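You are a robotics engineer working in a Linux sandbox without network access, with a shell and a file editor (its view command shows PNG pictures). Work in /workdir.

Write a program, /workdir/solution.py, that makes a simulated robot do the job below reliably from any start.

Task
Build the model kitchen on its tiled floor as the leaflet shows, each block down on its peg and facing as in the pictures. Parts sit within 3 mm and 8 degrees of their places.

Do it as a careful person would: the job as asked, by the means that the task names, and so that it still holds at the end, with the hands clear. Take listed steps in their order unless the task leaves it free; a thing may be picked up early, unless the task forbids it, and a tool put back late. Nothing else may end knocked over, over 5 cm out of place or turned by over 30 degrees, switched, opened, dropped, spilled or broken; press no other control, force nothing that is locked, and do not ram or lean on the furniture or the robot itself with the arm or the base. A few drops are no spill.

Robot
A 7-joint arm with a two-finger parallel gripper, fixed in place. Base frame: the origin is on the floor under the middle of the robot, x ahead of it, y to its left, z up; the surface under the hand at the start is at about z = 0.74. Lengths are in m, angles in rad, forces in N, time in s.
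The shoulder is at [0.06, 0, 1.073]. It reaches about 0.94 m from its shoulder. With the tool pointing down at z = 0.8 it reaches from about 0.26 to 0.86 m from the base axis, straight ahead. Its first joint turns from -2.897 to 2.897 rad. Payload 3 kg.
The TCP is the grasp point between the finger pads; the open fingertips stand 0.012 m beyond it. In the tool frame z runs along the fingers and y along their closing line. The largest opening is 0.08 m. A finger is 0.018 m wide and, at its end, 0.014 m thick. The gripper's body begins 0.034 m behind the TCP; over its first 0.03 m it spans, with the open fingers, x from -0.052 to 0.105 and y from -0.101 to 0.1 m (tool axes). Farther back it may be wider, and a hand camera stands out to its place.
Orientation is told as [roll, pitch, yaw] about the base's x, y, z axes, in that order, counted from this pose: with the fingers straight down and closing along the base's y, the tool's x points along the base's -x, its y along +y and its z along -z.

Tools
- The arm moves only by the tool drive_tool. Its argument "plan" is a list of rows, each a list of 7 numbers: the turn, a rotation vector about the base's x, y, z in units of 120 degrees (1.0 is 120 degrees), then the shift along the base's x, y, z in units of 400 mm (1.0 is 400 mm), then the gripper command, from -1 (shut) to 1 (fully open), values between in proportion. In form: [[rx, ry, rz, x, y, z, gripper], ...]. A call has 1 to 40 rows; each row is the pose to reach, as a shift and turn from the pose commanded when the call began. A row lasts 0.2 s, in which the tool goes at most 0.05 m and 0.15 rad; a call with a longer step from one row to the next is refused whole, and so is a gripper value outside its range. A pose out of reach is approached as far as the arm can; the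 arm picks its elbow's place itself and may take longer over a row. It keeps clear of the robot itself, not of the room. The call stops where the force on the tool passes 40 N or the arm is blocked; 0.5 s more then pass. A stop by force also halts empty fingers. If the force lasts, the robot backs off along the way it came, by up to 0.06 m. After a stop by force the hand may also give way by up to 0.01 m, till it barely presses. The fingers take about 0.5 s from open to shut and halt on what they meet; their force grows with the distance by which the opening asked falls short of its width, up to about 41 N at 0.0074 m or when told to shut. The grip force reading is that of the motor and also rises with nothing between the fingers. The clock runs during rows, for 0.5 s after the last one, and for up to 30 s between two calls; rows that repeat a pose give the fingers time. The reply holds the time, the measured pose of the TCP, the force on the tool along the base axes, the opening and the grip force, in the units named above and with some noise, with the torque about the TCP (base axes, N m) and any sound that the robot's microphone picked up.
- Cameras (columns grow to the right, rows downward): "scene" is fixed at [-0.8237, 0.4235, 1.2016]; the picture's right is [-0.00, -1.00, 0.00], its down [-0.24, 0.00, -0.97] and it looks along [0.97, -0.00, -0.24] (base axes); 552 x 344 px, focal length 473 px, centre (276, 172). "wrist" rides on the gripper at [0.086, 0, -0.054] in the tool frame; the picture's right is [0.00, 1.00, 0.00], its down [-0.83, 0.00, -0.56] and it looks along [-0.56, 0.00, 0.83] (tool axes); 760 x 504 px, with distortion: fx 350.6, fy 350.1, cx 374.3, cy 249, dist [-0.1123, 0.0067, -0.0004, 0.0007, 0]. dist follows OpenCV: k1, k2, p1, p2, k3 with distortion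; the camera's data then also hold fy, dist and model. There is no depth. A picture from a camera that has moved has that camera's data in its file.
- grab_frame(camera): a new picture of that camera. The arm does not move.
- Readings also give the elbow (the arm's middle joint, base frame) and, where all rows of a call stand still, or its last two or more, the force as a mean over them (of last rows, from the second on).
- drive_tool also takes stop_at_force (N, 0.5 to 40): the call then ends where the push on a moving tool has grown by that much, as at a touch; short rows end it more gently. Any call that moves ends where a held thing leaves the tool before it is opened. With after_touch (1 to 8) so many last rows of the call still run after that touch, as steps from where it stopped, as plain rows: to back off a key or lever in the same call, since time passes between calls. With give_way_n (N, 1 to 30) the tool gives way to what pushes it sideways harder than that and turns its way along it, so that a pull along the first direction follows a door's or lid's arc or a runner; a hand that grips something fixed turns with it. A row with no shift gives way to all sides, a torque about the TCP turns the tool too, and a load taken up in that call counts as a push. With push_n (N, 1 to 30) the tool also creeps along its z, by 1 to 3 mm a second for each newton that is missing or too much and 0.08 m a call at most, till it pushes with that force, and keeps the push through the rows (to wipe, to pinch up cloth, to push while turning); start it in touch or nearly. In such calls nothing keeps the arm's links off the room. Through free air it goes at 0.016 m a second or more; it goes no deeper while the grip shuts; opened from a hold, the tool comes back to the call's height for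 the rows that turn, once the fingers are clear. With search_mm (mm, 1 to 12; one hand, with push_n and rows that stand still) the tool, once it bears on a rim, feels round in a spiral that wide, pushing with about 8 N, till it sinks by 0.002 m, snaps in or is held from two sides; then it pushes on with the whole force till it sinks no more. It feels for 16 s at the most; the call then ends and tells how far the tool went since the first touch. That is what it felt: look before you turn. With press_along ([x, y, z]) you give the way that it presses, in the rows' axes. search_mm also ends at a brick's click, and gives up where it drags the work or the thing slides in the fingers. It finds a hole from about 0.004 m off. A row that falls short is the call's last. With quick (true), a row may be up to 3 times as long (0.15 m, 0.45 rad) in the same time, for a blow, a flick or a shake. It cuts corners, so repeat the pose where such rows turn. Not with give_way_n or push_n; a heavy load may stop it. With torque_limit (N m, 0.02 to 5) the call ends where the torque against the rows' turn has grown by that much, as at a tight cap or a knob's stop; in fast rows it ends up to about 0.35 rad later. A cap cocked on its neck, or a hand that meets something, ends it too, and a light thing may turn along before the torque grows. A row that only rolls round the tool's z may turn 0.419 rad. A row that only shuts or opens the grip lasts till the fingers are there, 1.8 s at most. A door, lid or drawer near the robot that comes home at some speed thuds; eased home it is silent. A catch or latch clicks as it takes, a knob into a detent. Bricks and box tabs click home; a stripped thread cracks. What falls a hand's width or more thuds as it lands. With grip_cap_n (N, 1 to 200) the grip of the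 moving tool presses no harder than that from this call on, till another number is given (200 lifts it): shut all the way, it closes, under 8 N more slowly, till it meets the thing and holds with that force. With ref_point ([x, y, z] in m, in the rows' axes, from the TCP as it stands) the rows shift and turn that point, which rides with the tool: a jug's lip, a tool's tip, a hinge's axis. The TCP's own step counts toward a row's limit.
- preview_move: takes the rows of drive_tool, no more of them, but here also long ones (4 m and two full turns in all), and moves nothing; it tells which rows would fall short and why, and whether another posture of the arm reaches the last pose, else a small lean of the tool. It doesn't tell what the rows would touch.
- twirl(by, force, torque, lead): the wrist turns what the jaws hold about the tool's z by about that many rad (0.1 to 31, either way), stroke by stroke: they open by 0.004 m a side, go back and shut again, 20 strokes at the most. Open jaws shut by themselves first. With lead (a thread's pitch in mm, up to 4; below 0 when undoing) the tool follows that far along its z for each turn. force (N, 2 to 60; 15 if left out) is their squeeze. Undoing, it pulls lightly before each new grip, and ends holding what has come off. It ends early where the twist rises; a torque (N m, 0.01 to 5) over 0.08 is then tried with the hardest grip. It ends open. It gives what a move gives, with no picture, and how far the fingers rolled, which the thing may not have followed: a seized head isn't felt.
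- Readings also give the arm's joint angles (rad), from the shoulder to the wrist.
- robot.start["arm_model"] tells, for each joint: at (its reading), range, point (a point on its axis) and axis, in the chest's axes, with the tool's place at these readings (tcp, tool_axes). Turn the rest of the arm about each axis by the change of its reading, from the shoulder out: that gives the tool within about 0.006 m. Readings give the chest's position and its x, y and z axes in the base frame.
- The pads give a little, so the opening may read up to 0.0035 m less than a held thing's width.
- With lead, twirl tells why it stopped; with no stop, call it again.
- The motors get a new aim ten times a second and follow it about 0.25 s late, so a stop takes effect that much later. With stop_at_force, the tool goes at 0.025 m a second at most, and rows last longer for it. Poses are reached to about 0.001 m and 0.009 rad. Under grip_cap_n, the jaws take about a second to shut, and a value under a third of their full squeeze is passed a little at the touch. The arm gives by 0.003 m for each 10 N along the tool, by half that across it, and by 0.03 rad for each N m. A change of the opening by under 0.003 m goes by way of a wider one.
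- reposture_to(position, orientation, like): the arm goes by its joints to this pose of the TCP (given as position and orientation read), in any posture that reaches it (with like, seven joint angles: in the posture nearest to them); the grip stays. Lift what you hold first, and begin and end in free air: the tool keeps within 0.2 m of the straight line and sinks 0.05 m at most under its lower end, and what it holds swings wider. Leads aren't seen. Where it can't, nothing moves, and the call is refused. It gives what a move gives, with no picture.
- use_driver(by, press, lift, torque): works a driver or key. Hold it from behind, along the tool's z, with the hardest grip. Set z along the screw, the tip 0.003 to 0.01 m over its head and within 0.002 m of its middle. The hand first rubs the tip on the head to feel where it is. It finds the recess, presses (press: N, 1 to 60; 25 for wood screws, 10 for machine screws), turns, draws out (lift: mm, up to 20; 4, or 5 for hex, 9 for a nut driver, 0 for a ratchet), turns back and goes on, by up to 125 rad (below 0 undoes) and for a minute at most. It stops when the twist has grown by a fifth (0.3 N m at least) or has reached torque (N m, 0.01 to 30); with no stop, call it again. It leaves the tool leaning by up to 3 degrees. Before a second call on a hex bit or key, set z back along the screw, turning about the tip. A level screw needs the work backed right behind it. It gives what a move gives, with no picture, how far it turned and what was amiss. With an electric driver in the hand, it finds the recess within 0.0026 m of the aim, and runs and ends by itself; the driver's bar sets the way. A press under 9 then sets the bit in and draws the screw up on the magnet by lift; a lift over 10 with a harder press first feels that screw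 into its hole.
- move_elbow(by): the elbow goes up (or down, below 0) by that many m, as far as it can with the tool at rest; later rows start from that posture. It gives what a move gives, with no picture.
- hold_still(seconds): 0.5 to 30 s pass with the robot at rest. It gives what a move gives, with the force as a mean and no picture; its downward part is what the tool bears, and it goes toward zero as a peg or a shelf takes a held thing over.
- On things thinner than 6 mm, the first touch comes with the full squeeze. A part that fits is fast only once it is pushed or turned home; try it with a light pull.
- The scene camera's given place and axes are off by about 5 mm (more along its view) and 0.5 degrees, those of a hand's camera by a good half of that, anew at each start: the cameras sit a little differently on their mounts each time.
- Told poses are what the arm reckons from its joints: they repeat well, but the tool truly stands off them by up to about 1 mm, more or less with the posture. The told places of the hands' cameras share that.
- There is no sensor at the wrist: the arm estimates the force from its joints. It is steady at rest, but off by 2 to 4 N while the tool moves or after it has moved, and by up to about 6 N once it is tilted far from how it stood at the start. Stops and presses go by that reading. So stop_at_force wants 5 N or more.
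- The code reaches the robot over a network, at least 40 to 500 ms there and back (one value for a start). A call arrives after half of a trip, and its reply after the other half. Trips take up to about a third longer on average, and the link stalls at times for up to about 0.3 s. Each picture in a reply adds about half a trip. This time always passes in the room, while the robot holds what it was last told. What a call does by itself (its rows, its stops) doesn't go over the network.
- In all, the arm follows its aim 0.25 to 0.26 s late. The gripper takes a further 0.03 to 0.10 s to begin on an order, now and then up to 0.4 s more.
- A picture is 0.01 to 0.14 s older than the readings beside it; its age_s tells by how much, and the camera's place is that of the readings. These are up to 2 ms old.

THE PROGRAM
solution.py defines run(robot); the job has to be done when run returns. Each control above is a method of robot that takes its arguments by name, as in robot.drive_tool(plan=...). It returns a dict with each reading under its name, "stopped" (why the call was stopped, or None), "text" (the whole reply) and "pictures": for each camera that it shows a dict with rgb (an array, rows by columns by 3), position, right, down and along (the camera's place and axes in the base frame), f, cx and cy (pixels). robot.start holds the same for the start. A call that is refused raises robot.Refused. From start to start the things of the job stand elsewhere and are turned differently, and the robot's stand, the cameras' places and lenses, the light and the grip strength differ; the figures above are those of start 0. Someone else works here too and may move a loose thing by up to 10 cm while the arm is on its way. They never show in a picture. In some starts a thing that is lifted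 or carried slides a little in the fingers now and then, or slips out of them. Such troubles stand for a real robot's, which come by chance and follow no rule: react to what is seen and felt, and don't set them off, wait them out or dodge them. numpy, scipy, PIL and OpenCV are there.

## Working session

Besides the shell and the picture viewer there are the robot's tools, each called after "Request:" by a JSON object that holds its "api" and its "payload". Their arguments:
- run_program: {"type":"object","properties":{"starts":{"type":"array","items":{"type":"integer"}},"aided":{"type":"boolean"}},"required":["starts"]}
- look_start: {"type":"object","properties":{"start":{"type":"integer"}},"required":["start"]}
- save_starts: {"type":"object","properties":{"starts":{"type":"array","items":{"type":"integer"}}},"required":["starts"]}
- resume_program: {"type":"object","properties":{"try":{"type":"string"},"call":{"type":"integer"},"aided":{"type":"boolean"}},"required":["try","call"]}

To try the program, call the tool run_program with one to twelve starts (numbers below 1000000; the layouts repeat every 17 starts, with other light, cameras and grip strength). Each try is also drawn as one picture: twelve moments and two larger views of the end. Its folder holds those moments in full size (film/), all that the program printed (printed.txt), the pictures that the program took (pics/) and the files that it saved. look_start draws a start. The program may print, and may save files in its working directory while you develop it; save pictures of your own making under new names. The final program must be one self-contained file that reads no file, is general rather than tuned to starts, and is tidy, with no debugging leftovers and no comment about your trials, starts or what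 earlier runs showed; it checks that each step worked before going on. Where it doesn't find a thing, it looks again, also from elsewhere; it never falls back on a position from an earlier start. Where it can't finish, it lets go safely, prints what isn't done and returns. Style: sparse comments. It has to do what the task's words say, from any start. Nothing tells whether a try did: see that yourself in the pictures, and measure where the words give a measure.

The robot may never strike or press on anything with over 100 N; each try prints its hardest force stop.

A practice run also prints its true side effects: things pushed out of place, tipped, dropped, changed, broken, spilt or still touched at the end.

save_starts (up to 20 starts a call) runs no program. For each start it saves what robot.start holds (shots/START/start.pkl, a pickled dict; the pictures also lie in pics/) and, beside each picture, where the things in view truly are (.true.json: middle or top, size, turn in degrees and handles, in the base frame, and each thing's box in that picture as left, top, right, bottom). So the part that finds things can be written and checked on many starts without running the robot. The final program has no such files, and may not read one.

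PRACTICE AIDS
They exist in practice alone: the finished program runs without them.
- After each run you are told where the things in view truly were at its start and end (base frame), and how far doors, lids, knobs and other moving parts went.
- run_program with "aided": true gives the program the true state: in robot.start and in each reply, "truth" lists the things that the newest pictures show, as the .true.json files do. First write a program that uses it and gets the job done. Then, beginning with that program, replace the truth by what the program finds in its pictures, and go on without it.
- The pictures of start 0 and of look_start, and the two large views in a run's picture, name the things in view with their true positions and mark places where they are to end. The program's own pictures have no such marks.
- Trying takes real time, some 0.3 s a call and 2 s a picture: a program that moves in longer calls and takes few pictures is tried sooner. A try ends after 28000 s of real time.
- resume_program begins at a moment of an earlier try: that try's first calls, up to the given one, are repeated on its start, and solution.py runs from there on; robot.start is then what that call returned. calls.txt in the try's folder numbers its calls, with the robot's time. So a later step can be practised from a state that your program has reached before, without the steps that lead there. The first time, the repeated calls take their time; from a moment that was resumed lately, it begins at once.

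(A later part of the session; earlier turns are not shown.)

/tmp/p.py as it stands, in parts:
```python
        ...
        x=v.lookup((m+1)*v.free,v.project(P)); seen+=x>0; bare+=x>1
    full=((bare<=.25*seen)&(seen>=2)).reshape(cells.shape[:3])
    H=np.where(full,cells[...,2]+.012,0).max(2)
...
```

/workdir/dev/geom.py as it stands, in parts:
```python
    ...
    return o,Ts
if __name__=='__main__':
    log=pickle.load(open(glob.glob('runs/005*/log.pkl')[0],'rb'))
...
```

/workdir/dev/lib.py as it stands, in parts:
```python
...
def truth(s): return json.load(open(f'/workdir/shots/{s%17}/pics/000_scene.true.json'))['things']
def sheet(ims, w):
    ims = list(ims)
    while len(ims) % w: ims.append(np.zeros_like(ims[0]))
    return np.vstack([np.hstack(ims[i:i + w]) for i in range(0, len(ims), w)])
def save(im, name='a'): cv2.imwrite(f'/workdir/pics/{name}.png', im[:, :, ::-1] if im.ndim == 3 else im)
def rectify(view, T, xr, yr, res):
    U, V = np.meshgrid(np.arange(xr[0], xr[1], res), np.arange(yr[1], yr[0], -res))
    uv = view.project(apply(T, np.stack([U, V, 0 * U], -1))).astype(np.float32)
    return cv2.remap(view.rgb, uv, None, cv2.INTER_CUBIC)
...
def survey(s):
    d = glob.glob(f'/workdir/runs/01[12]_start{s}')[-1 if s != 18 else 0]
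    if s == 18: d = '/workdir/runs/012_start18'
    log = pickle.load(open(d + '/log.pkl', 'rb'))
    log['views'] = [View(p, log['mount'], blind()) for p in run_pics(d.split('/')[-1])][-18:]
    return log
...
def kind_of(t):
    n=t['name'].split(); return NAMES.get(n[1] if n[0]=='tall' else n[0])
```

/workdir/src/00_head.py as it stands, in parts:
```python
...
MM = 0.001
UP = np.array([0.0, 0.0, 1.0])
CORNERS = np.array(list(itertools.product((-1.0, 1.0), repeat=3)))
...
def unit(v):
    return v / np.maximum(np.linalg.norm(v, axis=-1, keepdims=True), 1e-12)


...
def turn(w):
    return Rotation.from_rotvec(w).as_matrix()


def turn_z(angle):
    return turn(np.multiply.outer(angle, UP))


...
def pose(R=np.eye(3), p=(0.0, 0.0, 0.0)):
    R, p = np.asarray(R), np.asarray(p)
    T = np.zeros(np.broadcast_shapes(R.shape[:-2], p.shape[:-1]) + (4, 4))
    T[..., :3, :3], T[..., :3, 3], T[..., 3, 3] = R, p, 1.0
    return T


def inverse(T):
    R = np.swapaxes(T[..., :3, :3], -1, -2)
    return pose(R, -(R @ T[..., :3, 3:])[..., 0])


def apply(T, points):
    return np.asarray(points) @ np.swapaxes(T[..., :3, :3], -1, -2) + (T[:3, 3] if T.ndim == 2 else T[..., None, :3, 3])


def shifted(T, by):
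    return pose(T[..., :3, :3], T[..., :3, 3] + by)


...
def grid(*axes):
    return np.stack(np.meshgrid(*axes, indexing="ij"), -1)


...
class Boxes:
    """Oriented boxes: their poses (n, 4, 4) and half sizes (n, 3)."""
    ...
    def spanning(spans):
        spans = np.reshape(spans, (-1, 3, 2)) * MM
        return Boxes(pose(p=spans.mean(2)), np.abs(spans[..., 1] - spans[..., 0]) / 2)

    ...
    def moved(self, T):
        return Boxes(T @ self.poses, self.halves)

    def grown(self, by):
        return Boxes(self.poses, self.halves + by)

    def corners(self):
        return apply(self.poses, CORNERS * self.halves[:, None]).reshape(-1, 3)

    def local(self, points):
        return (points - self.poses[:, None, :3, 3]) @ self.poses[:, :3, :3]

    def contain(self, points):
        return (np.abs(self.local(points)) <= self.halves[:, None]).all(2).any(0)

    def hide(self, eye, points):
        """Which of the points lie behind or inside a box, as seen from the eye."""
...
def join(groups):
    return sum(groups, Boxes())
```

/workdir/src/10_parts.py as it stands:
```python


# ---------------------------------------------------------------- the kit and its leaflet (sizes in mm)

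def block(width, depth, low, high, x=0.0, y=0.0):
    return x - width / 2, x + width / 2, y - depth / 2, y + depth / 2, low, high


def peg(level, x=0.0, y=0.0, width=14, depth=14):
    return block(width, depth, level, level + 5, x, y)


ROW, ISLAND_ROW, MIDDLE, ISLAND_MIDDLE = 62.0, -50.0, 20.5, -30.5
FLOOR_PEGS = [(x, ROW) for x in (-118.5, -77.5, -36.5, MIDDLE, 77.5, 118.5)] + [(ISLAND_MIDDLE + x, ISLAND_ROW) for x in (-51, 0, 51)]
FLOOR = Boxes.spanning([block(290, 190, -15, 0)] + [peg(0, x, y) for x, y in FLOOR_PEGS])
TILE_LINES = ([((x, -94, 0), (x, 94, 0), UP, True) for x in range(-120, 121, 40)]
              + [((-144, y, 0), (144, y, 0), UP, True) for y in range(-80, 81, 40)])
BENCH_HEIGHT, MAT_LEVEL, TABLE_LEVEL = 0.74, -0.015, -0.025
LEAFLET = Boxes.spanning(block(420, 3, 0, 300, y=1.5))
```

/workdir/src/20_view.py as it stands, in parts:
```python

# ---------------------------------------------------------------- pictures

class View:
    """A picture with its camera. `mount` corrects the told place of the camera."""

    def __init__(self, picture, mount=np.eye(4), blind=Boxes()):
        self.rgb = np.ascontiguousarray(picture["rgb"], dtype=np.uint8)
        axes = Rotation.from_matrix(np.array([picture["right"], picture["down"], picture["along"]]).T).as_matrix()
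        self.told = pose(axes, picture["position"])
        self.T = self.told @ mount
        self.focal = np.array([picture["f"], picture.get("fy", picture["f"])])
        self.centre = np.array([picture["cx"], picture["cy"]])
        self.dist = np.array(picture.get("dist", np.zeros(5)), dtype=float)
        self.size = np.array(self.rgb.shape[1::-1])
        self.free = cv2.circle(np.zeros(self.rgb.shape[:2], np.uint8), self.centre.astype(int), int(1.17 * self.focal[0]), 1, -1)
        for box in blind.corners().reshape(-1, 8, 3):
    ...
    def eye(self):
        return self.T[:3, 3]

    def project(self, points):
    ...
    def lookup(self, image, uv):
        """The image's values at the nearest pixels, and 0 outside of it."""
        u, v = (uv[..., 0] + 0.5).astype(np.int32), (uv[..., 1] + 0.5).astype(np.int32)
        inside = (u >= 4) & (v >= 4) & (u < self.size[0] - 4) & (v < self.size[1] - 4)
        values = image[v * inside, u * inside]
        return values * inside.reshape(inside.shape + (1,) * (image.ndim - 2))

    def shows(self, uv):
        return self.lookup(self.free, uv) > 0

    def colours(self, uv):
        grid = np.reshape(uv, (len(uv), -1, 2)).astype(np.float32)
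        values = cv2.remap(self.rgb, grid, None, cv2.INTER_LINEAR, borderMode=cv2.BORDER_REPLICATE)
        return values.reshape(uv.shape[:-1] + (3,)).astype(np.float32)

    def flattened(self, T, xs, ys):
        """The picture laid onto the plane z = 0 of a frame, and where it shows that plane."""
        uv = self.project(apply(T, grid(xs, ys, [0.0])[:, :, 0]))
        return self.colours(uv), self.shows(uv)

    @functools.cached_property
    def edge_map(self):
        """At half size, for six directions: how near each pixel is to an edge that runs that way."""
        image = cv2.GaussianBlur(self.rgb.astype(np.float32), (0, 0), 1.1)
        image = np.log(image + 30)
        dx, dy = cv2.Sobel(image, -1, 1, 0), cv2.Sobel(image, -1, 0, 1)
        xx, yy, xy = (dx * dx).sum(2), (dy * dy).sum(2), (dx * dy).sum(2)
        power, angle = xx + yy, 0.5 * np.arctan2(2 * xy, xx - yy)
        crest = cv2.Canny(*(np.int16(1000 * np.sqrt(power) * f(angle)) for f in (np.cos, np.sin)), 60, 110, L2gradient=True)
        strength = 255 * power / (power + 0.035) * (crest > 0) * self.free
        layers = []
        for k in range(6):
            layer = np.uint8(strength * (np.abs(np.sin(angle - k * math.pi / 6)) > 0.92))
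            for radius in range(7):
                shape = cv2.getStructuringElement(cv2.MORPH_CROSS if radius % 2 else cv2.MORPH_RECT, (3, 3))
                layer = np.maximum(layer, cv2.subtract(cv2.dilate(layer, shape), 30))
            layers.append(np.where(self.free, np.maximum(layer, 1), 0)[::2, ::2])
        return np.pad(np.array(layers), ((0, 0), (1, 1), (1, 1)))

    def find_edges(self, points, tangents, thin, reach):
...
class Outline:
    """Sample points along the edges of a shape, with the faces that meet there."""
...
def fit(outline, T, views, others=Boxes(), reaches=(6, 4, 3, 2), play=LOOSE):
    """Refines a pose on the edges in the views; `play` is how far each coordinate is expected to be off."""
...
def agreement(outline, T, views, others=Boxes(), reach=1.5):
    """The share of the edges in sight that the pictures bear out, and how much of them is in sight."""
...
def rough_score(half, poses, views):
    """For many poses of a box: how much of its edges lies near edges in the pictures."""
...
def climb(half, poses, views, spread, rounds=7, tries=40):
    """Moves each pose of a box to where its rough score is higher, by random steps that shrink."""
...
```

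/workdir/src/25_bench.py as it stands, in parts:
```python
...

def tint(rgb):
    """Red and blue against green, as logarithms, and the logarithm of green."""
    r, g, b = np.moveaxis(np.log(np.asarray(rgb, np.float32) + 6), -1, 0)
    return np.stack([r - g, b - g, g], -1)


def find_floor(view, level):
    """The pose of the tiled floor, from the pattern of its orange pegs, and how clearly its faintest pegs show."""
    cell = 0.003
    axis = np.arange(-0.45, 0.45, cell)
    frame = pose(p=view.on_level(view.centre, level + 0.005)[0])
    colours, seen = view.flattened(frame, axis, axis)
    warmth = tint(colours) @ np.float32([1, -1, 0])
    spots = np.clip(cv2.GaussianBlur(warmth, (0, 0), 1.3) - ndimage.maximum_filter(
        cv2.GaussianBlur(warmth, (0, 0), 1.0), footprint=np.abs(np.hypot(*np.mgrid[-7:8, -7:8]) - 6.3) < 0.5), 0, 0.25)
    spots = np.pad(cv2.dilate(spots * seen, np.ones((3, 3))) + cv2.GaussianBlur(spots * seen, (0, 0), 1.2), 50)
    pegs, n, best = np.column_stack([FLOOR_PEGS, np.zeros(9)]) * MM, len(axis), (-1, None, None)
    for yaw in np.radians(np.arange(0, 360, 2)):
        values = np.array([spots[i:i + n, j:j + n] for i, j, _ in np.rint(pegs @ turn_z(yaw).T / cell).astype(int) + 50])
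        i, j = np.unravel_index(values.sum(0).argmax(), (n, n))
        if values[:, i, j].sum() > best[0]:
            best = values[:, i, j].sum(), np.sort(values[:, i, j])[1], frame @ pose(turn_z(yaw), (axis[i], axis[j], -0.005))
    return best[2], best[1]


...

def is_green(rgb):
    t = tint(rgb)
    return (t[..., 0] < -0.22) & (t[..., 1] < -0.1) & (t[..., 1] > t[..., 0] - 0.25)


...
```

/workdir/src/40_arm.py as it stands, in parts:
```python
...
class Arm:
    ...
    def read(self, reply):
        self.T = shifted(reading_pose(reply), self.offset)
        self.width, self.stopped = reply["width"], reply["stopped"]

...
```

View /workdir/pics/a.png

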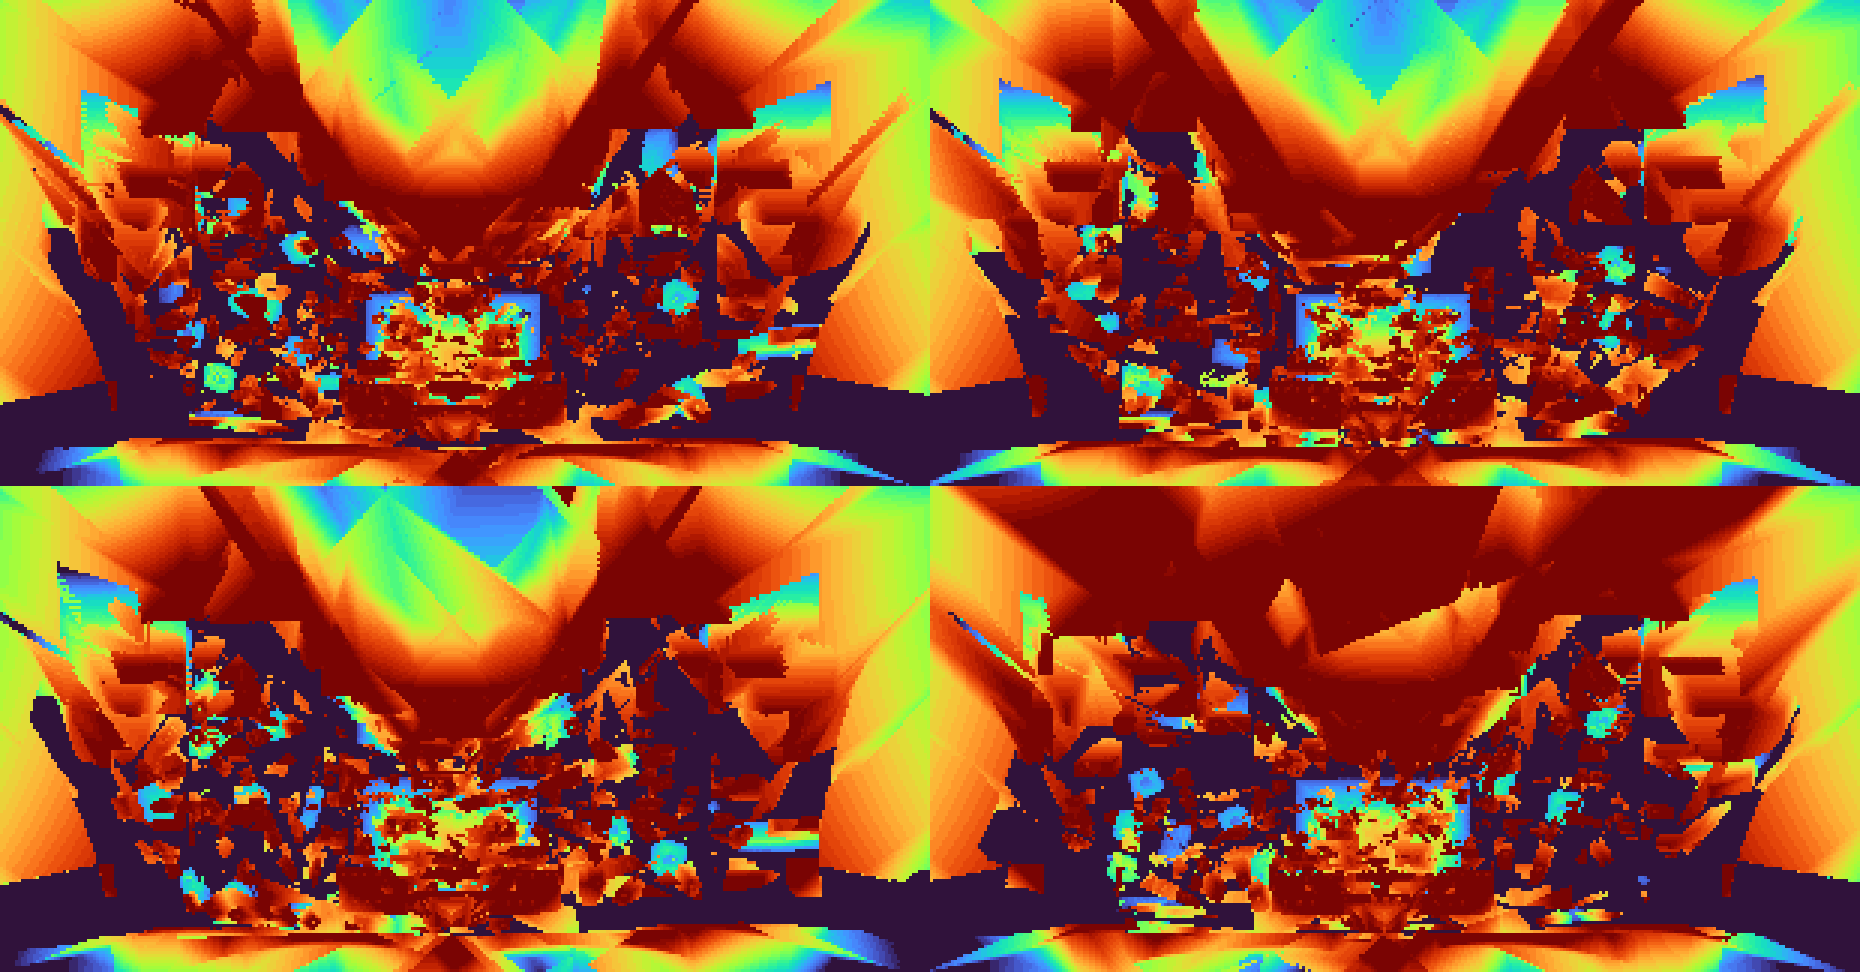

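```bash
cd /workdir; sed -i 's/full=((bare<=.25\*seen)&(seen>=2)).reshape(cells.shape\[:3\])/full=((bare<=.2*seen)\&(seen>=2)).reshape(cells.shape[:3]); full=np.logical_and.accumulate(full|(cells[...,2]<.003),2)\&(cells[...,2]>.003)/' /tmp/p.py; python3 /tmp/p.py
```

```text
5.450400352478027
5.400625467300415
4.62632155418396
4.825737237930298
```

View /workdir/pics/a.png

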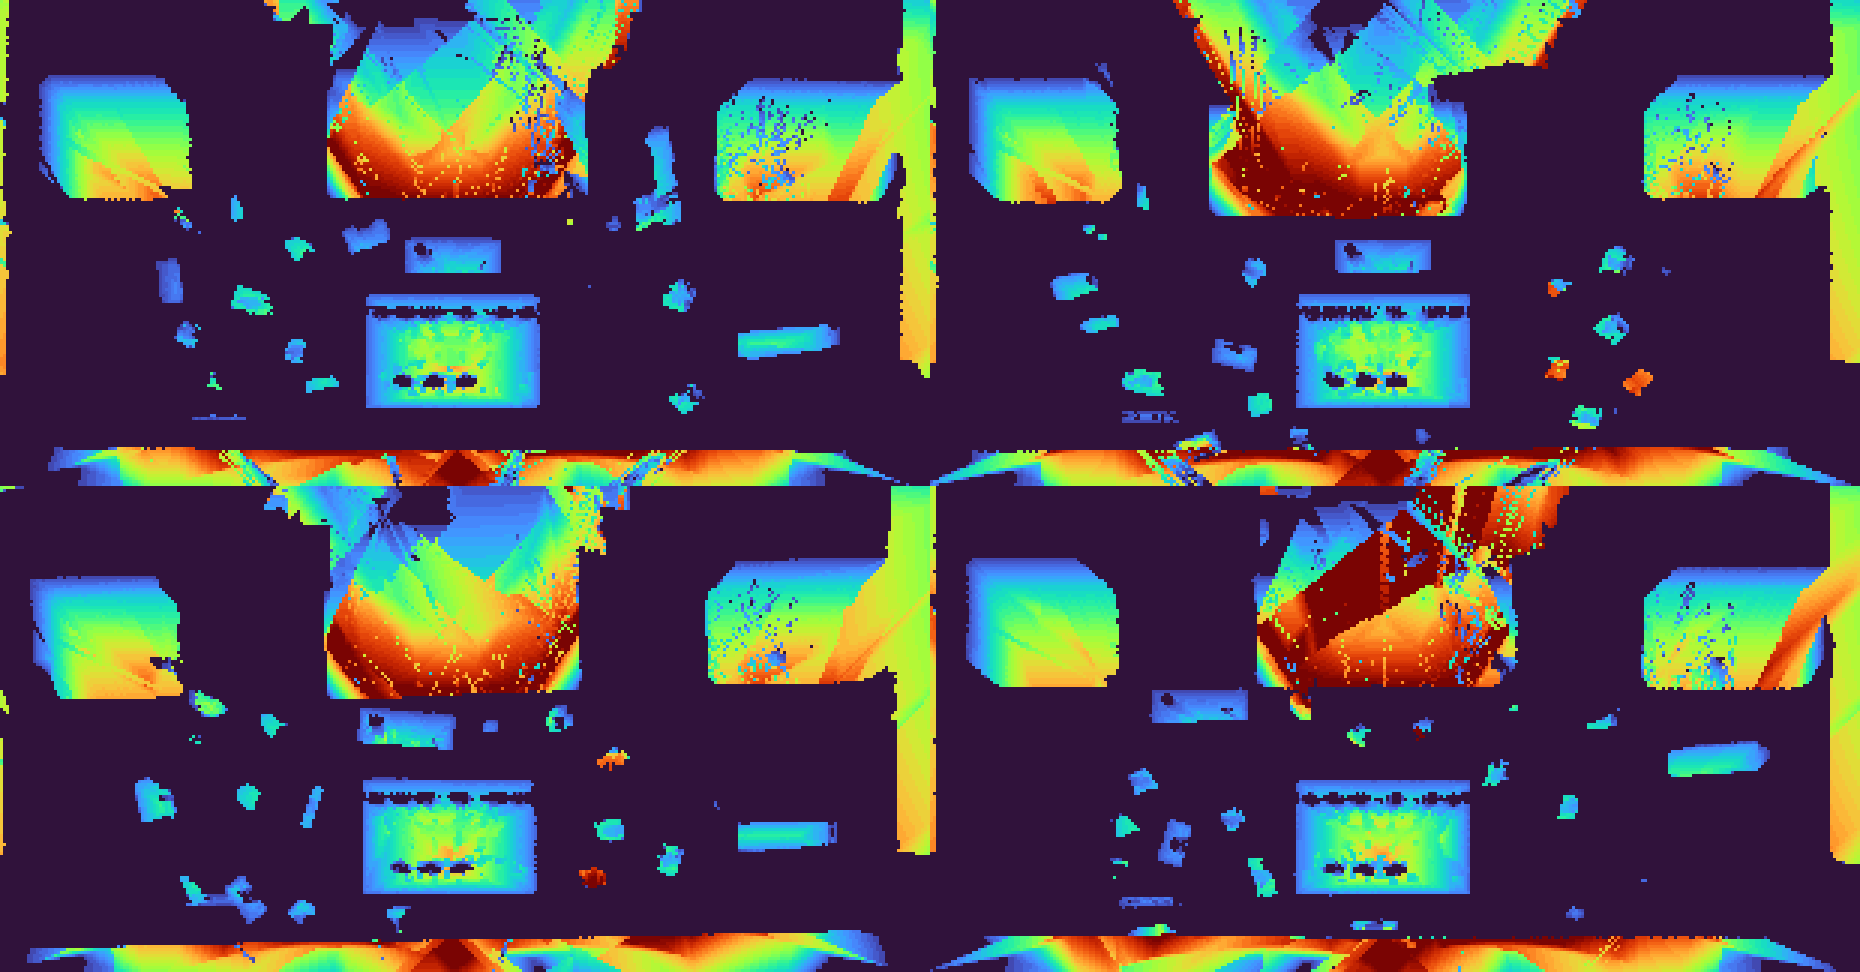

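```bash
cd /workdir; cat > /tmp/p.py <<'E'
exec(open('dev/lib.py').read())
ims=[]
for s in (21,28):
    L=survey(s); V=L['views']
    mat=Boxes(L['mat'],L['math']); bench=shifted(mat.poses[0],.005*UP)
    for side,ids in ((-1,(7,8,9,10)),(1,(13,14,15,16))):
      for z in (.05,.065,.08):
        xr=(-.7,-.38) if side<0 else (.4,.72)
        ims.append(np.mean([rectify(V[i],shifted(bench,z*UP),(xr[0],xr[1]-1e-6),(.15+1e-6,.45),.001) for i in ids[:3]],axis=0).astype(np.uint8))
save(sheet(ims,6))
E
python3 /tmp/p.py
```

```text
(no output)
```

View /workdir/pics/a.png

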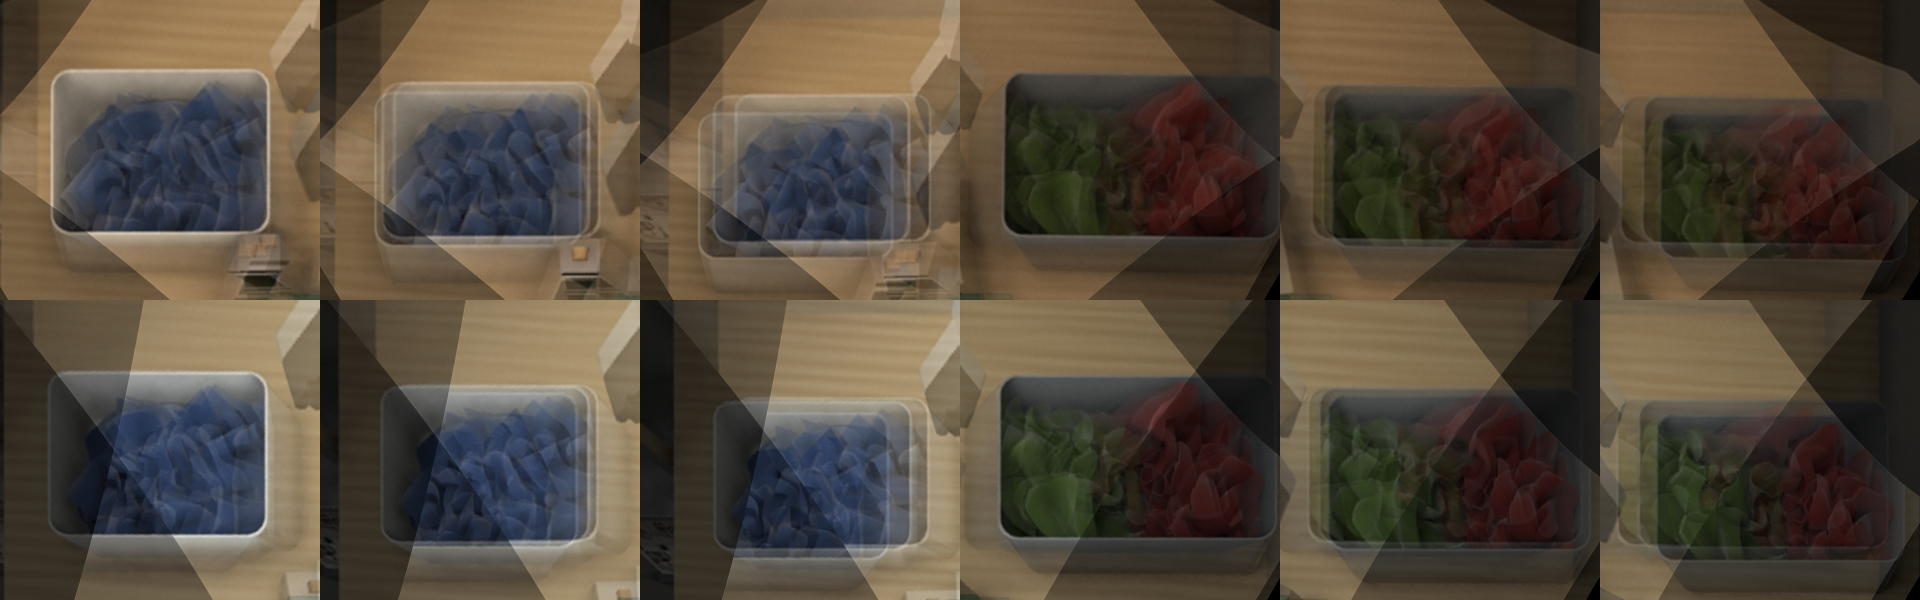

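```bash
cd /workdir; python3 - <<'E'
import re
s=open('src/20_view.py').read()
s=s.replace('''class View:
    """A picture with its camera. `mount` corrects the told place of the camera."""

    def __init__(self, picture, mount=np.eye(4), blind=Boxes()):
        self.rgb = np.ascontiguousarray(picture["rgb"], dtype=np.uint8)
''','''def tint(rgb):
    """Red and blue against green, as logarithms, and the logarithm of green."""
    r, g, b = np.moveaxis(np.log(np.asarray(rgb, np.float32) + 6), -1, 0)
    return np.stack([r - g, b - g, g], -1)


def has_hue(tints, hue, least, aside):
    along = tints[..., :2] @ np.float32(hue) / np.dot(hue, hue)
    return (along > least) & (along < 2.3) & (np.abs(tints[..., :2] @ unit(np.float32([-hue[1], hue[0]]))) < aside)


class View:
    """A picture with its camera. `mount` corrects the told place of the camera; `grey` is the tiled floor's tint."""

    def __init__(self, picture, mount=np.eye(4), blind=Boxes(), grey=None):
        self.rgb, self.grey = np.ascontiguousarray(picture["rgb"], dtype=np.uint8), grey
''')
s=s.replace('''    @functools.cached_property
    def edge_map(self):''','''    @functools.cached_property
    def tints(self):
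        return (tint(cv2.GaussianBlur(self.rgb.astype(np.float32), (0, 0), 1.0)) - self.grey).astype(np.float16)

    @functools.cached_property
    def cover(self):
        """Each pixel as HIDDEN by the hand, taken by a THING, or bare WOOD or MAT."""
        tints = self.tints.astype(np.float32)
        return np.uint8(np.select([has_hue(tints, WOOD_HUE, 0.6, 0.1), has_hue(tints, MAT_HUE, 0.55, 0.13)], [WOOD, MAT], THING) * self.free)

    @functools.cached_property
    def edge_map(self):''')
s=s.replace('''        strength = 255 * power / (power + 0.035) * (crest > 0) * self.free
''','''        near_thing = cv2.dilate(cv2.morphologyEx(np.uint8(self.cover == THING), cv2.MORPH_OPEN, np.ones((3, 3))), np.ones((5, 5)))
        strength = 255 * power / (power + 0.035) * (crest > 0) * self.free * (0.35 + 0.65 * near_thing)
''')
s=s.replace('''# ---------------------------------------------------------------- pictures

''','''# ---------------------------------------------------------------- pictures

HIDDEN, THING, WOOD, MAT = range(4)
WOOD_HUE, MAT_HUE = (0.073, -0.173), (-0.37, -0.153)


''')
open('src/20_view.py','w').write(s)
s=open('src/25_bench.py').read()
i=s.index('def tint'); j=s.index('def find_floor'); s=s[:i]+s[j:]
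i=s.index('def is_green'); s=s[:i]+'''def floor_grey(views, floor):
    points = apply(floor, grid(np.arange(-0.13, 0.13, 0.01), np.arange(-0.08, 0.08, 0.01), [0.0]).reshape(-1, 3))
    pixels = [(view, view.project(points)) for view in views]
    return np.median(np.concatenate([tint(view.colours(uv))[view.shows(uv)] for view, uv in pixels]), axis=0)


def share(views, points, classes):
    """For each point, the share of the pictures showing it in which it falls on these classes of pixel."""
    cover = np.array([view.lookup(view.cover, view.project(points)) for view in views])
    return np.isin(cover, classes).sum(0) / np.maximum((cover != HIDDEN).sum(0), 1)


def bounding_box(points, low, high):
    """The smallest upright box round some points of the plane; its x runs along its longer side."""
    centre, size, angle = cv2.minAreaRect(np.float32(points))
    T = pose(turn_z(math.radians(angle + 90 * (size[1] > size[0]))), (*centre, (low + high) / 2))
    return Boxes(T, (max(size) / 2, min(size) / 2, (high - low) / 2))


class Bench:
    """The things that stay in place. Its frame lies on the mat, with x along the bench and y away from the robot."""

    def __init__(self, views, floor, shoulder):
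        axis = np.arange(-0.7, 0.7, 0.004)
        cells = grid(axis, axis, [MAT_LEVEL])[:, :, 0]
        green = ndimage.binary_opening(share(views, apply(floor, cells), [MAT]) > 0.3, iterations=2)
        labels = ndimage.label(green | (np.abs(cells[..., :2]) < FLOOR.halves[0, :2] + 0.03).all(2))[0]
        self.mat = bounding_box(cells[green & (labels == labels[len(axis) // 2, len(axis) // 2])][:, :2], TABLE_LEVEL, MAT_LEVEL).moved(floor)
        T = shifted(self.mat.poses[0], self.mat.halves[0, 2] * UP)
        self.frame = T @ pose(turn_z(math.pi * (T[:3, 1] @ (T[:3, 3] - shoulder) < 0)))
        self.floor, self.leaflet, self.trays = floor, Boxes(), Boxes()
        self.table = Boxes.spanning(block(2000, 1200, -60, -10, y=380)).moved(self.frame)

    def fixtures(self):
        return FLOOR.moved(self.floor) + self.mat + self.table + self.leaflet + self.trays

    def level(self, points):
        """The height of the ground under each point."""
        height = np.full(len(points), self.floor[2, 3] + TABLE_LEVEL)
        for box, level in ((self.mat, MAT_LEVEL), (FLOOR[:1].moved(self.floor), 0.0)):
            height[box.grown(UP).contain(points)] = self.floor[2, 3] + level
        return height

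    def find_leaflet(self, views):
        """The leaflet leans back behind the mat."""
        places = grid(np.arange(-0.3, 0.3, 0.006), np.arange(0.1, 0.32, 0.005), [-0.003]).reshape(-1, 3)
        poses = self.frame @ pose(turn([-math.pi / 6, 0, 0]), places) @ LEAFLET.poses[0]
        best = np.argsort(-rough_score(LEAFLET.halves[0], poses, views))[:8]
        poses, scores = climb(LEAFLET.halves[0], poses[best], views, np.array([0.004, 0.004, 0.002, 0.015, 0.015, 0.015]))
        self.leaflet = Boxes(poses[scores.argmax()], LEAFLET.halves)

    def find_surroundings(self, views):
        """The table's front and ends, and the trays: wide things that hide the wood behind the mat."""
        xs, ys = np.arange(-1.0, 1.0, 0.005), np.arange(-0.35, 0.5, 0.005)
        cells = grid(xs, ys, [TABLE_LEVEL - MAT_LEVEL])[:, :, 0]
        bare = ndimage.binary_opening(share(views, apply(self.frame, cells), [WOOD, MAT]) > 0.5, iterations=3)
        front = ys[np.argmax(bare[np.abs(xs) < 0.4].mean(0) > 0.5)]
        left, right = xs[bare[:, (ys > 0) & (ys < 0.2)].mean(1) > 0.5][[0, -1]]
        self.table = Boxes.spanning(np.array([left, right, front, 0.6, -0.06, -0.01]) / MM).moved(self.frame)
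        taken = share(views, apply(self.frame, cells + TRAY_HEIGHT * UP), [THING]) > 0.8
        taken &= ~ndimage.binary_erosion(bare, iterations=3) & (cells[..., 0] > left + 0.01) & (cells[..., 0] < right - 0.01) & (cells[..., 1] > 0.1)
        beside = np.abs(self.leaflet.local(apply(self.frame, cells.reshape(-1, 3)))[0, :, 0]) > LEAFLET.halves[0, 0] + 0.1
        labels, n = ndimage.label(ndimage.binary_opening(ndimage.binary_fill_holes(taken) & beside.reshape(taken.shape), np.ones((17, 17))))
        self.trays = join(bounding_box(cells[labels == k + 1][:, :2], -0.01, TRAY_HEIGHT - 0.01) for k in range(n)).grown(0.003).moved(self.frame)
'''
open('src/25_bench.py','w').write(s)
s=open('src/10_parts.py').read()
s=s.replace('BENCH_HEIGHT, MAT_LEVEL, TABLE_LEVEL = 0.74, -0.015, -0.025','BENCH_HEIGHT, MAT_LEVEL, TABLE_LEVEL, TRAY_HEIGHT = 0.74, -0.015, -0.025, 0.06')
open('src/10_parts.py','w').write(s)
E
cat > src/28_kinds.py <<'E'


# ---------------------------------------------------------------- the blocks and their places (sizes in mm)

QUARTER_TURNS = np.rint(Rotation.create_group("O").as_matrix())
CREAM, WHITE, BLACK = (-0.02, -0.02, 0.36), (-0.035, 0.03, 0.5), (-0.04, 0.07, -0.85)
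PEG_TINT = (0.1, -0.2, 0.2)


class Kind:
    """A kind of block. Its frame lies in the middle of its body, with the front towards -y.

    The sizes are given from its foot. Marks are rectangles (from, to, from, to, change of log brightness)."""

    def __init__(self, name, size, colours, extras=(), front=(), top=(), holes=((0, 0, 15, 15),), likenesses=1):
        self.name, self.colours = name, np.float32(colours).reshape(-1, 3)
        self.half = np.array(size) * MM / 2
        self.boxes = Boxes.spanning([block(*size[:2], 0, size[2]), *extras]).moved(pose(p=-self.half * UP))
        self.body, self.extras = self.boxes[:1], self.boxes[1:]
        self.plain, self.outline = Outline(self.body, 0.003), Outline(self.boxes, 0.002)
        self.likenesses = pose(turn_z(np.arange(likenesses) * 2 * math.pi / likenesses))
        self.marks = {"front": [(a, b, c - size[2] / 2, d - size[2] / 2, dark) for a, b, c, d, dark in front], "top": top,
                      "foot": [(x - w / 2, x + w / 2, -y - d / 2, -y + d / 2, -0.6) for x, y, w, d in holes]}

    def turns(self, within):
        """The quarter turns that leave the body's shape as it is, to within so much."""
        return QUARTER_TURNS[np.abs(np.abs(QUARTER_TURNS) @ self.half - self.half).max(1) <= within / 2 + 1e-9]


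def line(half, level, width=1.0, dark=-0.9):
    return -half, half, level - width / 2, level + width / 2, dark


def door(level):
    return [line(16, level - 2.5, dark=-0.5), line(20, level, 0.5, -0.5), line(16, level + 2.5, dark=-0.5)]


WIDE = Kind("wide drawer", (72, 40, 52), CREAM, [peg(52)], [line(28, 48.7), line(35, 25.7, 0.5), line(28, 22.3)])
LOW = Kind("low drawer", (40, 40, 33), CREAM, [peg(33)], [line(15, 29.5, dark=-0.6), line(19, 5, 0.4, -0.5)])
HOB = Kind("hob", (72, 40, 10), [WHITE, BLACK], [peg(10, 0, 13, 30, 6)], top=[(-28.5, 28.5, -17.5, 3.5, -1.2)])
SPLASHBACK = Kind("splashback", (72, 14, 34), (-0.1, -0.77, 0.1), [peg(34, 0, 0, 30, 6)], holes=[(0, 0, 31, 7)], likenesses=2)
HOOD = Kind("hood", (58, 22, 36), (-0.05, 0.05, 0.3), [block(20, 16, 36, 50, y=3)],
            [line(22, 7.5), line(22, 28)] + [(x - w, x + w, 7.5, 28, -0.9) for x, w in ((-21.5, 0.5), (0, 1), (21.5, 0.5))], holes=[(0, 4, 31, 7)])
OVEN = Kind("oven", (40, 40, 70), [(0.0, 0.02, 0.1), BLACK], [peg(70)],
            [line(18, 67, 2), line(15.5, 47.2, 23.5), line(18, 28.3, 2.5), line(15.5, 12, 18)])
COFFEE = Kind("coffee machine", (40, 40, 70), BLACK, [peg(70)],
              [line(15, 52.2, 22.5, 0.8), line(3, 57.7, 11.5, -0.8), line(19, 31.5, 11, 0.6), line(18, 34, 3, -0.6)])
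CUPBOARD = Kind("cupboard", (40, 40, 44), CREAM, front=[line(15, 3.5, dark=-0.4)])
LARDER = Kind("larder", (40, 40, 147), CREAM, front=door(68))
FRIDGE = Kind("fridge", (40, 40, 147), (-0.2, 0.15, 0.1), front=door(58.5))
ISLAND = Kind("island unit", (50, 46, 51), (0.0, -0.01, -0.38), [peg(51)], [line(24, z, 0.6, -0.35) for z in (4.5, 20, 35.5)])
ISLAND_TOP = Kind("island top", (157.5, 53, 10), WHITE, [peg(10, -50, 4.5), peg(10, 47, -15, 7, 7)],
                  top=[(32.5, 62, -3.5, 18.5, -0.4)], holes=[(x, 0, 15, 15) for x in (-51, 0, 51)])
SCALE = Kind("scale", (24, 24, 9), [BLACK, (-0.02, 0.02, -0.1)], [block(17, 17, 16.5, 18)], likenesses=4)
TAP = Kind("tap", (13.7, 13.7, 12), [(-0.03, 0.03, -0.2), (-0.03, 0.03, 0.3)],
           [block(3.5, 3.5, 12, 31), block(3.5, 16, 29, 32.5, y=7), block(3, 3, 23.5, 30, y=14)], holes=[(0, 0, 8, 8)])


class Slot:
    """A place in the kitchen, in the floor's frame, and the slot whose peg it sits on."""

    def __init__(self, kind, x, y, on=None):
        self.kind, self.on = kind, on
        foot = np.zeros(3) if on is None else on.T[:3, 3] + on.kind.half * UP
        self.T = pose(p=foot + (x * MM, y * MM, kind.half[2]))


def leaflet_steps():
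    lows = [Slot(LOW, x, ROW) for x in (-36.5, 77.5)]
    wide = Slot(WIDE, MIDDLE, ROW)
    hob = Slot(HOB, 0, 0, wide)
    splashback = Slot(SPLASHBACK, 0, 13, hob)
    machines = [Slot(OVEN, 0, 0, lows[0]), Slot(COFFEE, 0, 0, lows[1])]
    units = [Slot(ISLAND, ISLAND_MIDDLE + x, ISLAND_ROW) for x in (-51, 0, 51)]
    top = Slot(ISLAND_TOP, 0, 0, units[1])
    return [*lows, wide, hob, splashback, Slot(HOOD, 0, -4, splashback), *machines, *(Slot(CUPBOARD, 0, 0, slot) for slot in machines),
            Slot(FRIDGE, -77.5, ROW), Slot(LARDER, -118.5, ROW), Slot(LARDER, 118.5, ROW), *units, top,
            Slot(TAP, 47, -15, top), Slot(SCALE, -50, 4.5, top)]
E
cat > src/30_find.py <<'E'


# ---------------------------------------------------------------- finding blocks

class Part:
    def __init__(self, kind, T):
        self.kind, self.T = kind, T

    @property
    def centre(self):
        return self.T[:3, 3]

    @property
    def boxes(self):
        return self.kind.boxes.moved(self.T)


def solids(parts):
    return join(part.boxes for part in parts)


def nearest_views(views, point, count):
    """The pictures that show the point from nearest by."""
    showing = [view for view in views if view.shows(view.project(point + 0.006 * CORNERS)).all()]
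    return sorted(showing, key=lambda view: np.linalg.norm(view.eye - point))[:count]


def colour_match(tints, colours):
    tints, best = tints.astype(np.float32), 0
    for colour in colours:
        spread = np.float32([*(0.03 + 0.1 * np.abs(colour[:2]) + 0.02 * (colour[2] < -0.6)), 0.3])
        best = np.maximum(best, np.exp(-0.5 * np.square((tints - colour) / spread).sum(-1)))
    return best


def resting_turns(kind, tilts):
    """The ways in which a block's body may lie, or lean by these angles."""
    shapes = {tuple(np.abs(R) @ kind.half): R for R in QUARTER_TURNS}
    result = []
    for (half, R), tilt in itertools.product(shapes.items(), tilts):
        if tilt == 0 and half[0] < half[1] or half[2] > 3 * min(half) and kind.half[2] < half[2]:
            continue
        lean = turn([0, tilt, 0]) @ R
        span = 2 * math.pi if tilt else math.pi / (2 if half[0] == half[1] else 1)
        radius = np.linalg.norm((CORNERS * kind.half @ lean.T)[:, :2], axis=1).max()
        result.append(turn_z(np.linspace(0, span, math.ceil(span / min(0.3, 0.007 / radius)), endpoint=False)) @ lean)
    return np.concatenate(result)


class Search:
    """Looks for blocks in a part of the bench, by the colour of their upper faces and by their edges."""

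    CELL = np.array([0.004, 0.004, 0.006])

    def __init__(self, bench, views, low, high):
        self.bench, self.views, self.origin = bench, views, np.r_[low, -0.003]
        self.cells = grid(*(np.arange(*span) for span in zip(self.origin, np.r_[high, 0.175], self.CELL)))
        points = apply(bench.frame, self.cells)
        self.taken = np.stack([share(views, points[:, :, k], [THING]) > 0.5 for k in range(points.shape[2])], 2)
        self.points = points[self.taken]

    def colour_volume(self, colours, known):
        match, seen = np.zeros(len(self.points), np.float32), np.zeros(len(self.points), np.float32)
        for view in self.views:
            uv = view.project(self.points)
            shown = view.shows(uv)
            match[shown] += colour_match(view.lookup(view.tints, uv[shown]), colours)
            seen += shown
        match /= seen + 0.5
        likely = np.flatnonzero(match > 0.1)
        for k in range(len(known)):
            match[likely[known[k].grown(0.003).contain(self.points[likely])]] = 0
        volume = np.zeros(self.taken.shape, np.float32)
        volume[self.taken] = match
        return volume

    def seeds(self, kind, tilts, volume, avoid, count=12000):
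        """Poses on the ground whose upper faces have the block's colour."""
        bench, size = self.bench, np.array(volume.shape)
        i, j = np.nonzero(ndimage.maximum_filter(volume.max(2), 2 + int(0.02 * max(tilts) / self.CELL[0]) + 4) > 0.25)
        places = apply(bench.frame, self.cells[i, j, 0])
        usable = ~avoid.contain(places + 0.005 * UP) & bench.table.grown((0.02, 0.02, 1)).contain(places)
        i, j, places = i[usable], j[usable], places[usable]
        ground, found = bench.level(places), []
        patch = grid(*[(-0.65, 0, 0.65)] * 2, [1.0]).reshape(-1, 3)
        for R in resting_turns(kind, tilts):
            upper = np.vstack([np.roll(patch, a + 1, 1) * np.sign(R[2, a]) * kind.half @ R.T for a in range(3) if abs(R[2, a]) > 0.5])
            height = ground + np.abs(R[2]) @ kind.half
            at = np.column_stack([i, j, (height - bench.frame[2, 3] - self.origin[2]) / self.CELL[2]])[:, None] + upper / self.CELL
            score = volume[tuple(np.moveaxis(np.clip(np.rint(at).astype(int), 0, size - 1), -1, 0))].mean(1)
            good = np.flatnonzero(score > 0.2)
            good = good[np.argsort(-score[good])[:count // 10]]
            found.append((score[good], pose(bench.frame[:3, :3] @ R, np.column_stack([places[good, :2], height[good]]))))
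        scores, poses = (np.concatenate(column) for column in zip(*found))
        best = np.argsort(-scores)[:count]
        return poses[best], scores[best]

    def candidates(self, kind, tilts, known, avoid, count):
        poses, scores = self.seeds(kind, tilts, self.colour_volume(kind.colours, known), avoid)
        regions = np.rint(poses[:, :3, 3] / 0.05)
        for region in np.unique(regions, axis=0):
            inside = (regions == region).all(1)
            views = nearest_views(self.views, poses[inside, :3, 3].mean(0), 4)
            scores[inside] = scores[inside] ** 0.4 * rough_score(kind.half, poses[inside], views)
        extents = np.einsum("nij,j,nkj->nik", poses[:, :3, :3], kind.half, poses[:, :3, :3])
        result = []
        while len(result) < count and len(scores) and scores.max() > 0.15:
            k = scores.argmax()
            scores[(np.linalg.norm(poses[:, :3, 3] - poses[k, :3, 3], axis=1) < 0.012) & (np.abs(extents - extents[k]).max((1, 2)) < 0.1 * kind.half.max())] = 0
            views = nearest_views(self.views, poses[k, :3, 3], 5)
            T, score = climb(kind.half, poses[k:k + 1], views, np.r_[[0.004] * 3, [min(0.15, 0.006 / kind.half.max())] * 3], tries=70)
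            result.append(Part(kind, fit(kind.plain, T[0], views, known, (5, 3, 2, 2))))
        return result


def rate(part, views, others):
    """How well the pictures bear out a block: the share of its edges that is found, and its colour."""
    kind, views = part.kind, nearest_views(views, part.centre, 6)
    edges, amount = agreement(kind.plain, part.T, views, others)
    axis = np.abs(part.T[2, :3]).argmax()
    patch = np.roll(grid(*[np.linspace(-0.8, 0.8, 5)] * 2, [np.sign(part.T[2, axis])]).reshape(-1, 3), axis + 1, 1)
    points, colour = apply(part.T, patch * kind.half), [np.zeros(2)]
    for view in views:
        uv = view.project(points)
        colour.append(colour_match(view.lookup(view.tints, uv), kind.colours)[view.shows(uv) & ~others.hide(view.eye, points)])
    return edges, np.concatenate(colour).mean(), amount
E
cat > dev/det.py <<'E'
exec(open('dev/lib.py').read())
KINDS={s.kind.name:s.kind for s in leaflet_steps()}
def bench_of(s):
    L=survey(s); V=L['views']; g=floor_grey(V[:4],L['floor'])
    for v in V: v.grey=g
    b=Bench(V[:4],L['floor'],np.array([.06,0,1.07])); b.find_leaflet(V[3:5]); b.find_surroundings(V)
    return b,V
def true_err(s,part):
    c=part.boxes.corners(); l=apply(inverse(part.T),c); mid=apply(part.T,(l.min(0)+l.max(0))/2)
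    return min([np.linalg.norm(np.array(t['centre'])-part.centre) for t in truth(s) if kind_of(t)==part.kind.name]+[1])
if __name__=='__main__':
  for s in map(int,sys.argv[1:]):
    t0=time.time(); b,V=bench_of(s); print(s,'trays',b.trays.halves.ravel(),'table',b.table.halves,time.time()-t0)
    S=Search(b,V,(-.72,-.24),(.78,.42)); print(len(S.points),time.time()-t0)
    avoid=b.trays+FLOOR[:1].moved(b.floor)+Boxes.spanning(block(400,400,-50,200,y=200+np.linalg.norm((apply(b.leaflet.poses[0],[0,0,-.15])-b.frame[:3,3])[:2])/MM,x=(inverse(b.frame)@b.leaflet.poses[0])[0,3]/MM)).moved(b.frame)
    for k in KINDS.values():
        C=S.candidates(k,(0,),b.leaflet,avoid,14)
        R=sorted([(*rate(p,V,b.leaflet),true_err(s,p)*1000) for p in C],reverse=True)
        print(f'{k.name:15}{time.time()-t0:4.0f}',' | '.join(f'{e:.2f} {c:.2f} {d:.0f}' for e,c,a,d in R[:8]))
E
python3 dev/det.py 17 21
```

```text
17 trays [0.1105 0.0905 0.033  0.1555 0.088  0.033 ] table [[0.7575 0.4    0.025 ]] 1.3781514167785645
930823 3.7475390434265137
low drawer        7 0.80 0.72 4 | 0.76 0.71 2 | 0.73 0.86 215 | 0.66 0.79 241 | 0.59 0.86 215 | 0.54 0.78 241 | 0.53 0.77 239 | 0.53 0.80 180
wide drawer      11 0.78 0.74 4 | 0.41 0.52 6 | 0.40 0.10 804 | 0.32 0.10 796 | 0.31 0.01 783 | 0.30 0.07 801 | 0.28 0.05 795 | 0.27 0.07 781
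hob              14 0.73 0.46 4 | 0.72 0.47 3 | 0.52 0.69 444 | 0.46 0.70 429 | 0.46 0.75 464 | 0.45 0.73 446 | 0.43 0.70 451 | 0.43 0.63 428
splashback       16 0.77 0.29 3 | 0.77 0.30 3 | 0.77 0.30 3 | 0.77 0.30 3 | 0.77 0.30 3 | 0.77 0.30 3 | 0.77 0.30 3 | 0.77 0.30 3
hood             19 0.72 0.79 7 | 0.71 0.79 7 | 0.71 0.79 7 | 0.48 0.75 336 | 0.44 0.63 9 | 0.41 0.34 435 | 0.39 0.70 315 | 0.35 0.12 311
oven             22 0.79 0.58 278 | 0.79 0.58 278 | 0.71 0.65 3 | 0.71 0.65 3 | 0.39 0.13 980 | 0.38 0.36 1000 | 0.36 0.27 1000 | 0.33 0.38 962
coffee machine   24 0.79 0.58 3 | 0.79 0.58 3 | 0.39 0.13 862 | 0.38 0.36 962 | 0.37 0.06 944 | 0.36 0.27 962 | 0.36 0.04 958 | 0.33 0.38 851
cupboard         27 0.80 0.86 1 | 0.76 0.79 1 | 0.53 0.75 96 | 0.49 0.65 346 | 0.47 0.67 109 | 0.45 0.58 214 | 0.30 0.44 154 | 0.28 0.35 234
fridge           29 0.78 0.83 1 | 0.78 0.83 1 | 0.78 0.83 1 | 0.78 0.83 1 | 0.78 0.83 1 | 0.78 0.83 1 | 0.78 0.83 1 | 0.28 0.66 22
larder           32 0.90 0.00 486 | 0.76 0.65 1 | 0.71 0.73 1 | 0.30 0.03 523 | 0.29 0.53 663 | 0.29 0.22 665 | 0.24 0.33 644 | 0.21 0.01 492
island unit      35 0.77 0.57 3 | 0.75 0.57 2 | 0.71 0.72 282 | 0.58 0.55 4 | 0.56 0.52 2 | 0.55 0.54 4 | 0.33 0.61 1000 | 0.27 0.34 409
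island top       38 0.79 0.83 1000 | 0.79 0.83 1000 | 0.78 0.83 1000 | 0.64 0.60 1000 | 0.63 0.61 1000 | 0.63 0.58 1000 | 0.62 0.58 1000 | 0.57 0.68 1000
tap              41 0.64 0.31 1000 | 0.64 0.07 1000 | 0.60 0.29 1000 | 0.59 0.28 1000 | 0.59 0.26 1000 | 0.57 0.26 1000 | 0.56 0.28 1000 | 0.47 0.58 1000
scale            43 0.59 0.40 1000 | 0.59 0.43 1000 | 0.59 0.44 1000 | 0.58 0.43 1000 | 0.56 0.46 1000 | 0.56 0.45 1000 | 0.56 0.46 1000 | 0.56 0.40 1000
21 trays [0.1105 0.0905 0.033  0.1555 0.088  0.033 ] table [[0.7575 0.4025 0.025 ]] 1.1952910423278809
911695 3.522683620452881
low drawer        7 0.77 0.73 4 | 0.76 0.69 3 | 0.70 0.89 172 | 0.68 0.87 225 | 0.61 0.89 170 | 0.59 0.86 228 | 0.56 0.65 5 | 0.55 0.83 108
wide drawer      10 0.79 0.83 4 | 0.79 0.83 4 | 0.79 0.83 4 | 0.52 0.70 709 | 0.47 0.66 3 | 0.45 0.56 706 | 0.35 0.33 696 | 0.32 0.00 661
hob              13 0.71 0.47 4 | 0.71 0.47 4 | 0.71 0.47 4 | 0.58 0.66 190 | 0.48 0.63 191 | 0.45 0.74 146 | 0.43 0.66 165 | 0.43 0.70 135
splashback       15 0.81 0.62 4 | 0.81 0.62 4 | 0.80 0.62 4 | 0.80 0.62 4 | 0.80 0.62 4 | 0.80 0.62 4 | 0.80 0.62 4 | 0.80 0.62 4
hood             18 0.71 0.72 8 | 0.71 0.72 8 | 0.43 0.73 535 | 0.40 0.05 590 | 0.39 0.71 641 | 0.39 0.75 612 | 0.39 0.13 603 | 0.38 0.70 641
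oven             21 0.86 0.48 275 | 0.65 0.47 4 | 0.64 0.49 6 | 0.61 0.49 6 | 0.60 0.47 6 | 0.43 0.35 944 | 0.38 0.57 1000 | 0.38 0.15 1000
coffee machine   24 0.86 0.48 4 | 0.43 0.35 984 | 0.38 0.08 1000 | 0.38 0.57 1000 | 0.38 0.15 1000 | 0.37 0.60 1000 | 0.37 0.29 1000 | 0.34 0.45 1000
cupboard         27 0.82 0.87 2 | 0.81 0.89 1 | 0.62 0.64 621 | 0.56 0.78 126 | 0.56 0.77 118 | 0.55 0.80 117 | 0.52 0.69 620 | 0.51 0.64 229
fridge           29 0.79 0.82 1 | 0.79 0.82 1 | 0.79 0.82 1 | 0.79 0.82 1 | 0.79 0.82 1 | 0.79 0.82 1 | 0.79 0.82 1 | 0.79 0.82 1
larder           32 0.73 0.65 1 | 0.73 0.65 1 | 0.73 0.65 1 | 0.73 0.65 1 | 0.73 0.65 1 | 0.73 0.65 1 | 0.63 0.60 207 | 0.38 0.32 362
island unit      36 0.75 0.70 152 | 0.29 0.70 364 | 0.28 0.70 230 | 0.26 0.27 464 | 0.24 0.70 698 | 0.23 0.81 453 | 0.23 0.84 917 | 0.22 0.74 379
island top       39 0.78 0.76 1000 | 0.78 0.76 1000 | 0.78 0.76 1000 | 0.57 0.52 1000 | 0.57 0.52 1000 | 0.56 0.54 1000 | 0.54 0.56 1000 | 0.52 0.59 1000
tap              42 0.77 0.23 1000 | 0.72 0.12 1000 | 0.71 0.30 1000 | 0.69 0.32 1000 | 0.69 0.16 1000 | 0.66 0.24 1000 | 0.65 0.29 1000 | 0.65 0.20 1000
scale            45 0.67 0.48 1000 | 0.50 0.37 1000 | 0.46 0.51 1000 | 0.45 0.17 1000 | 0.44 0.46 1000 | 0.44 0.19 1000 | 0.43 0.35 1000 | 0.43 0.14 1000
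```

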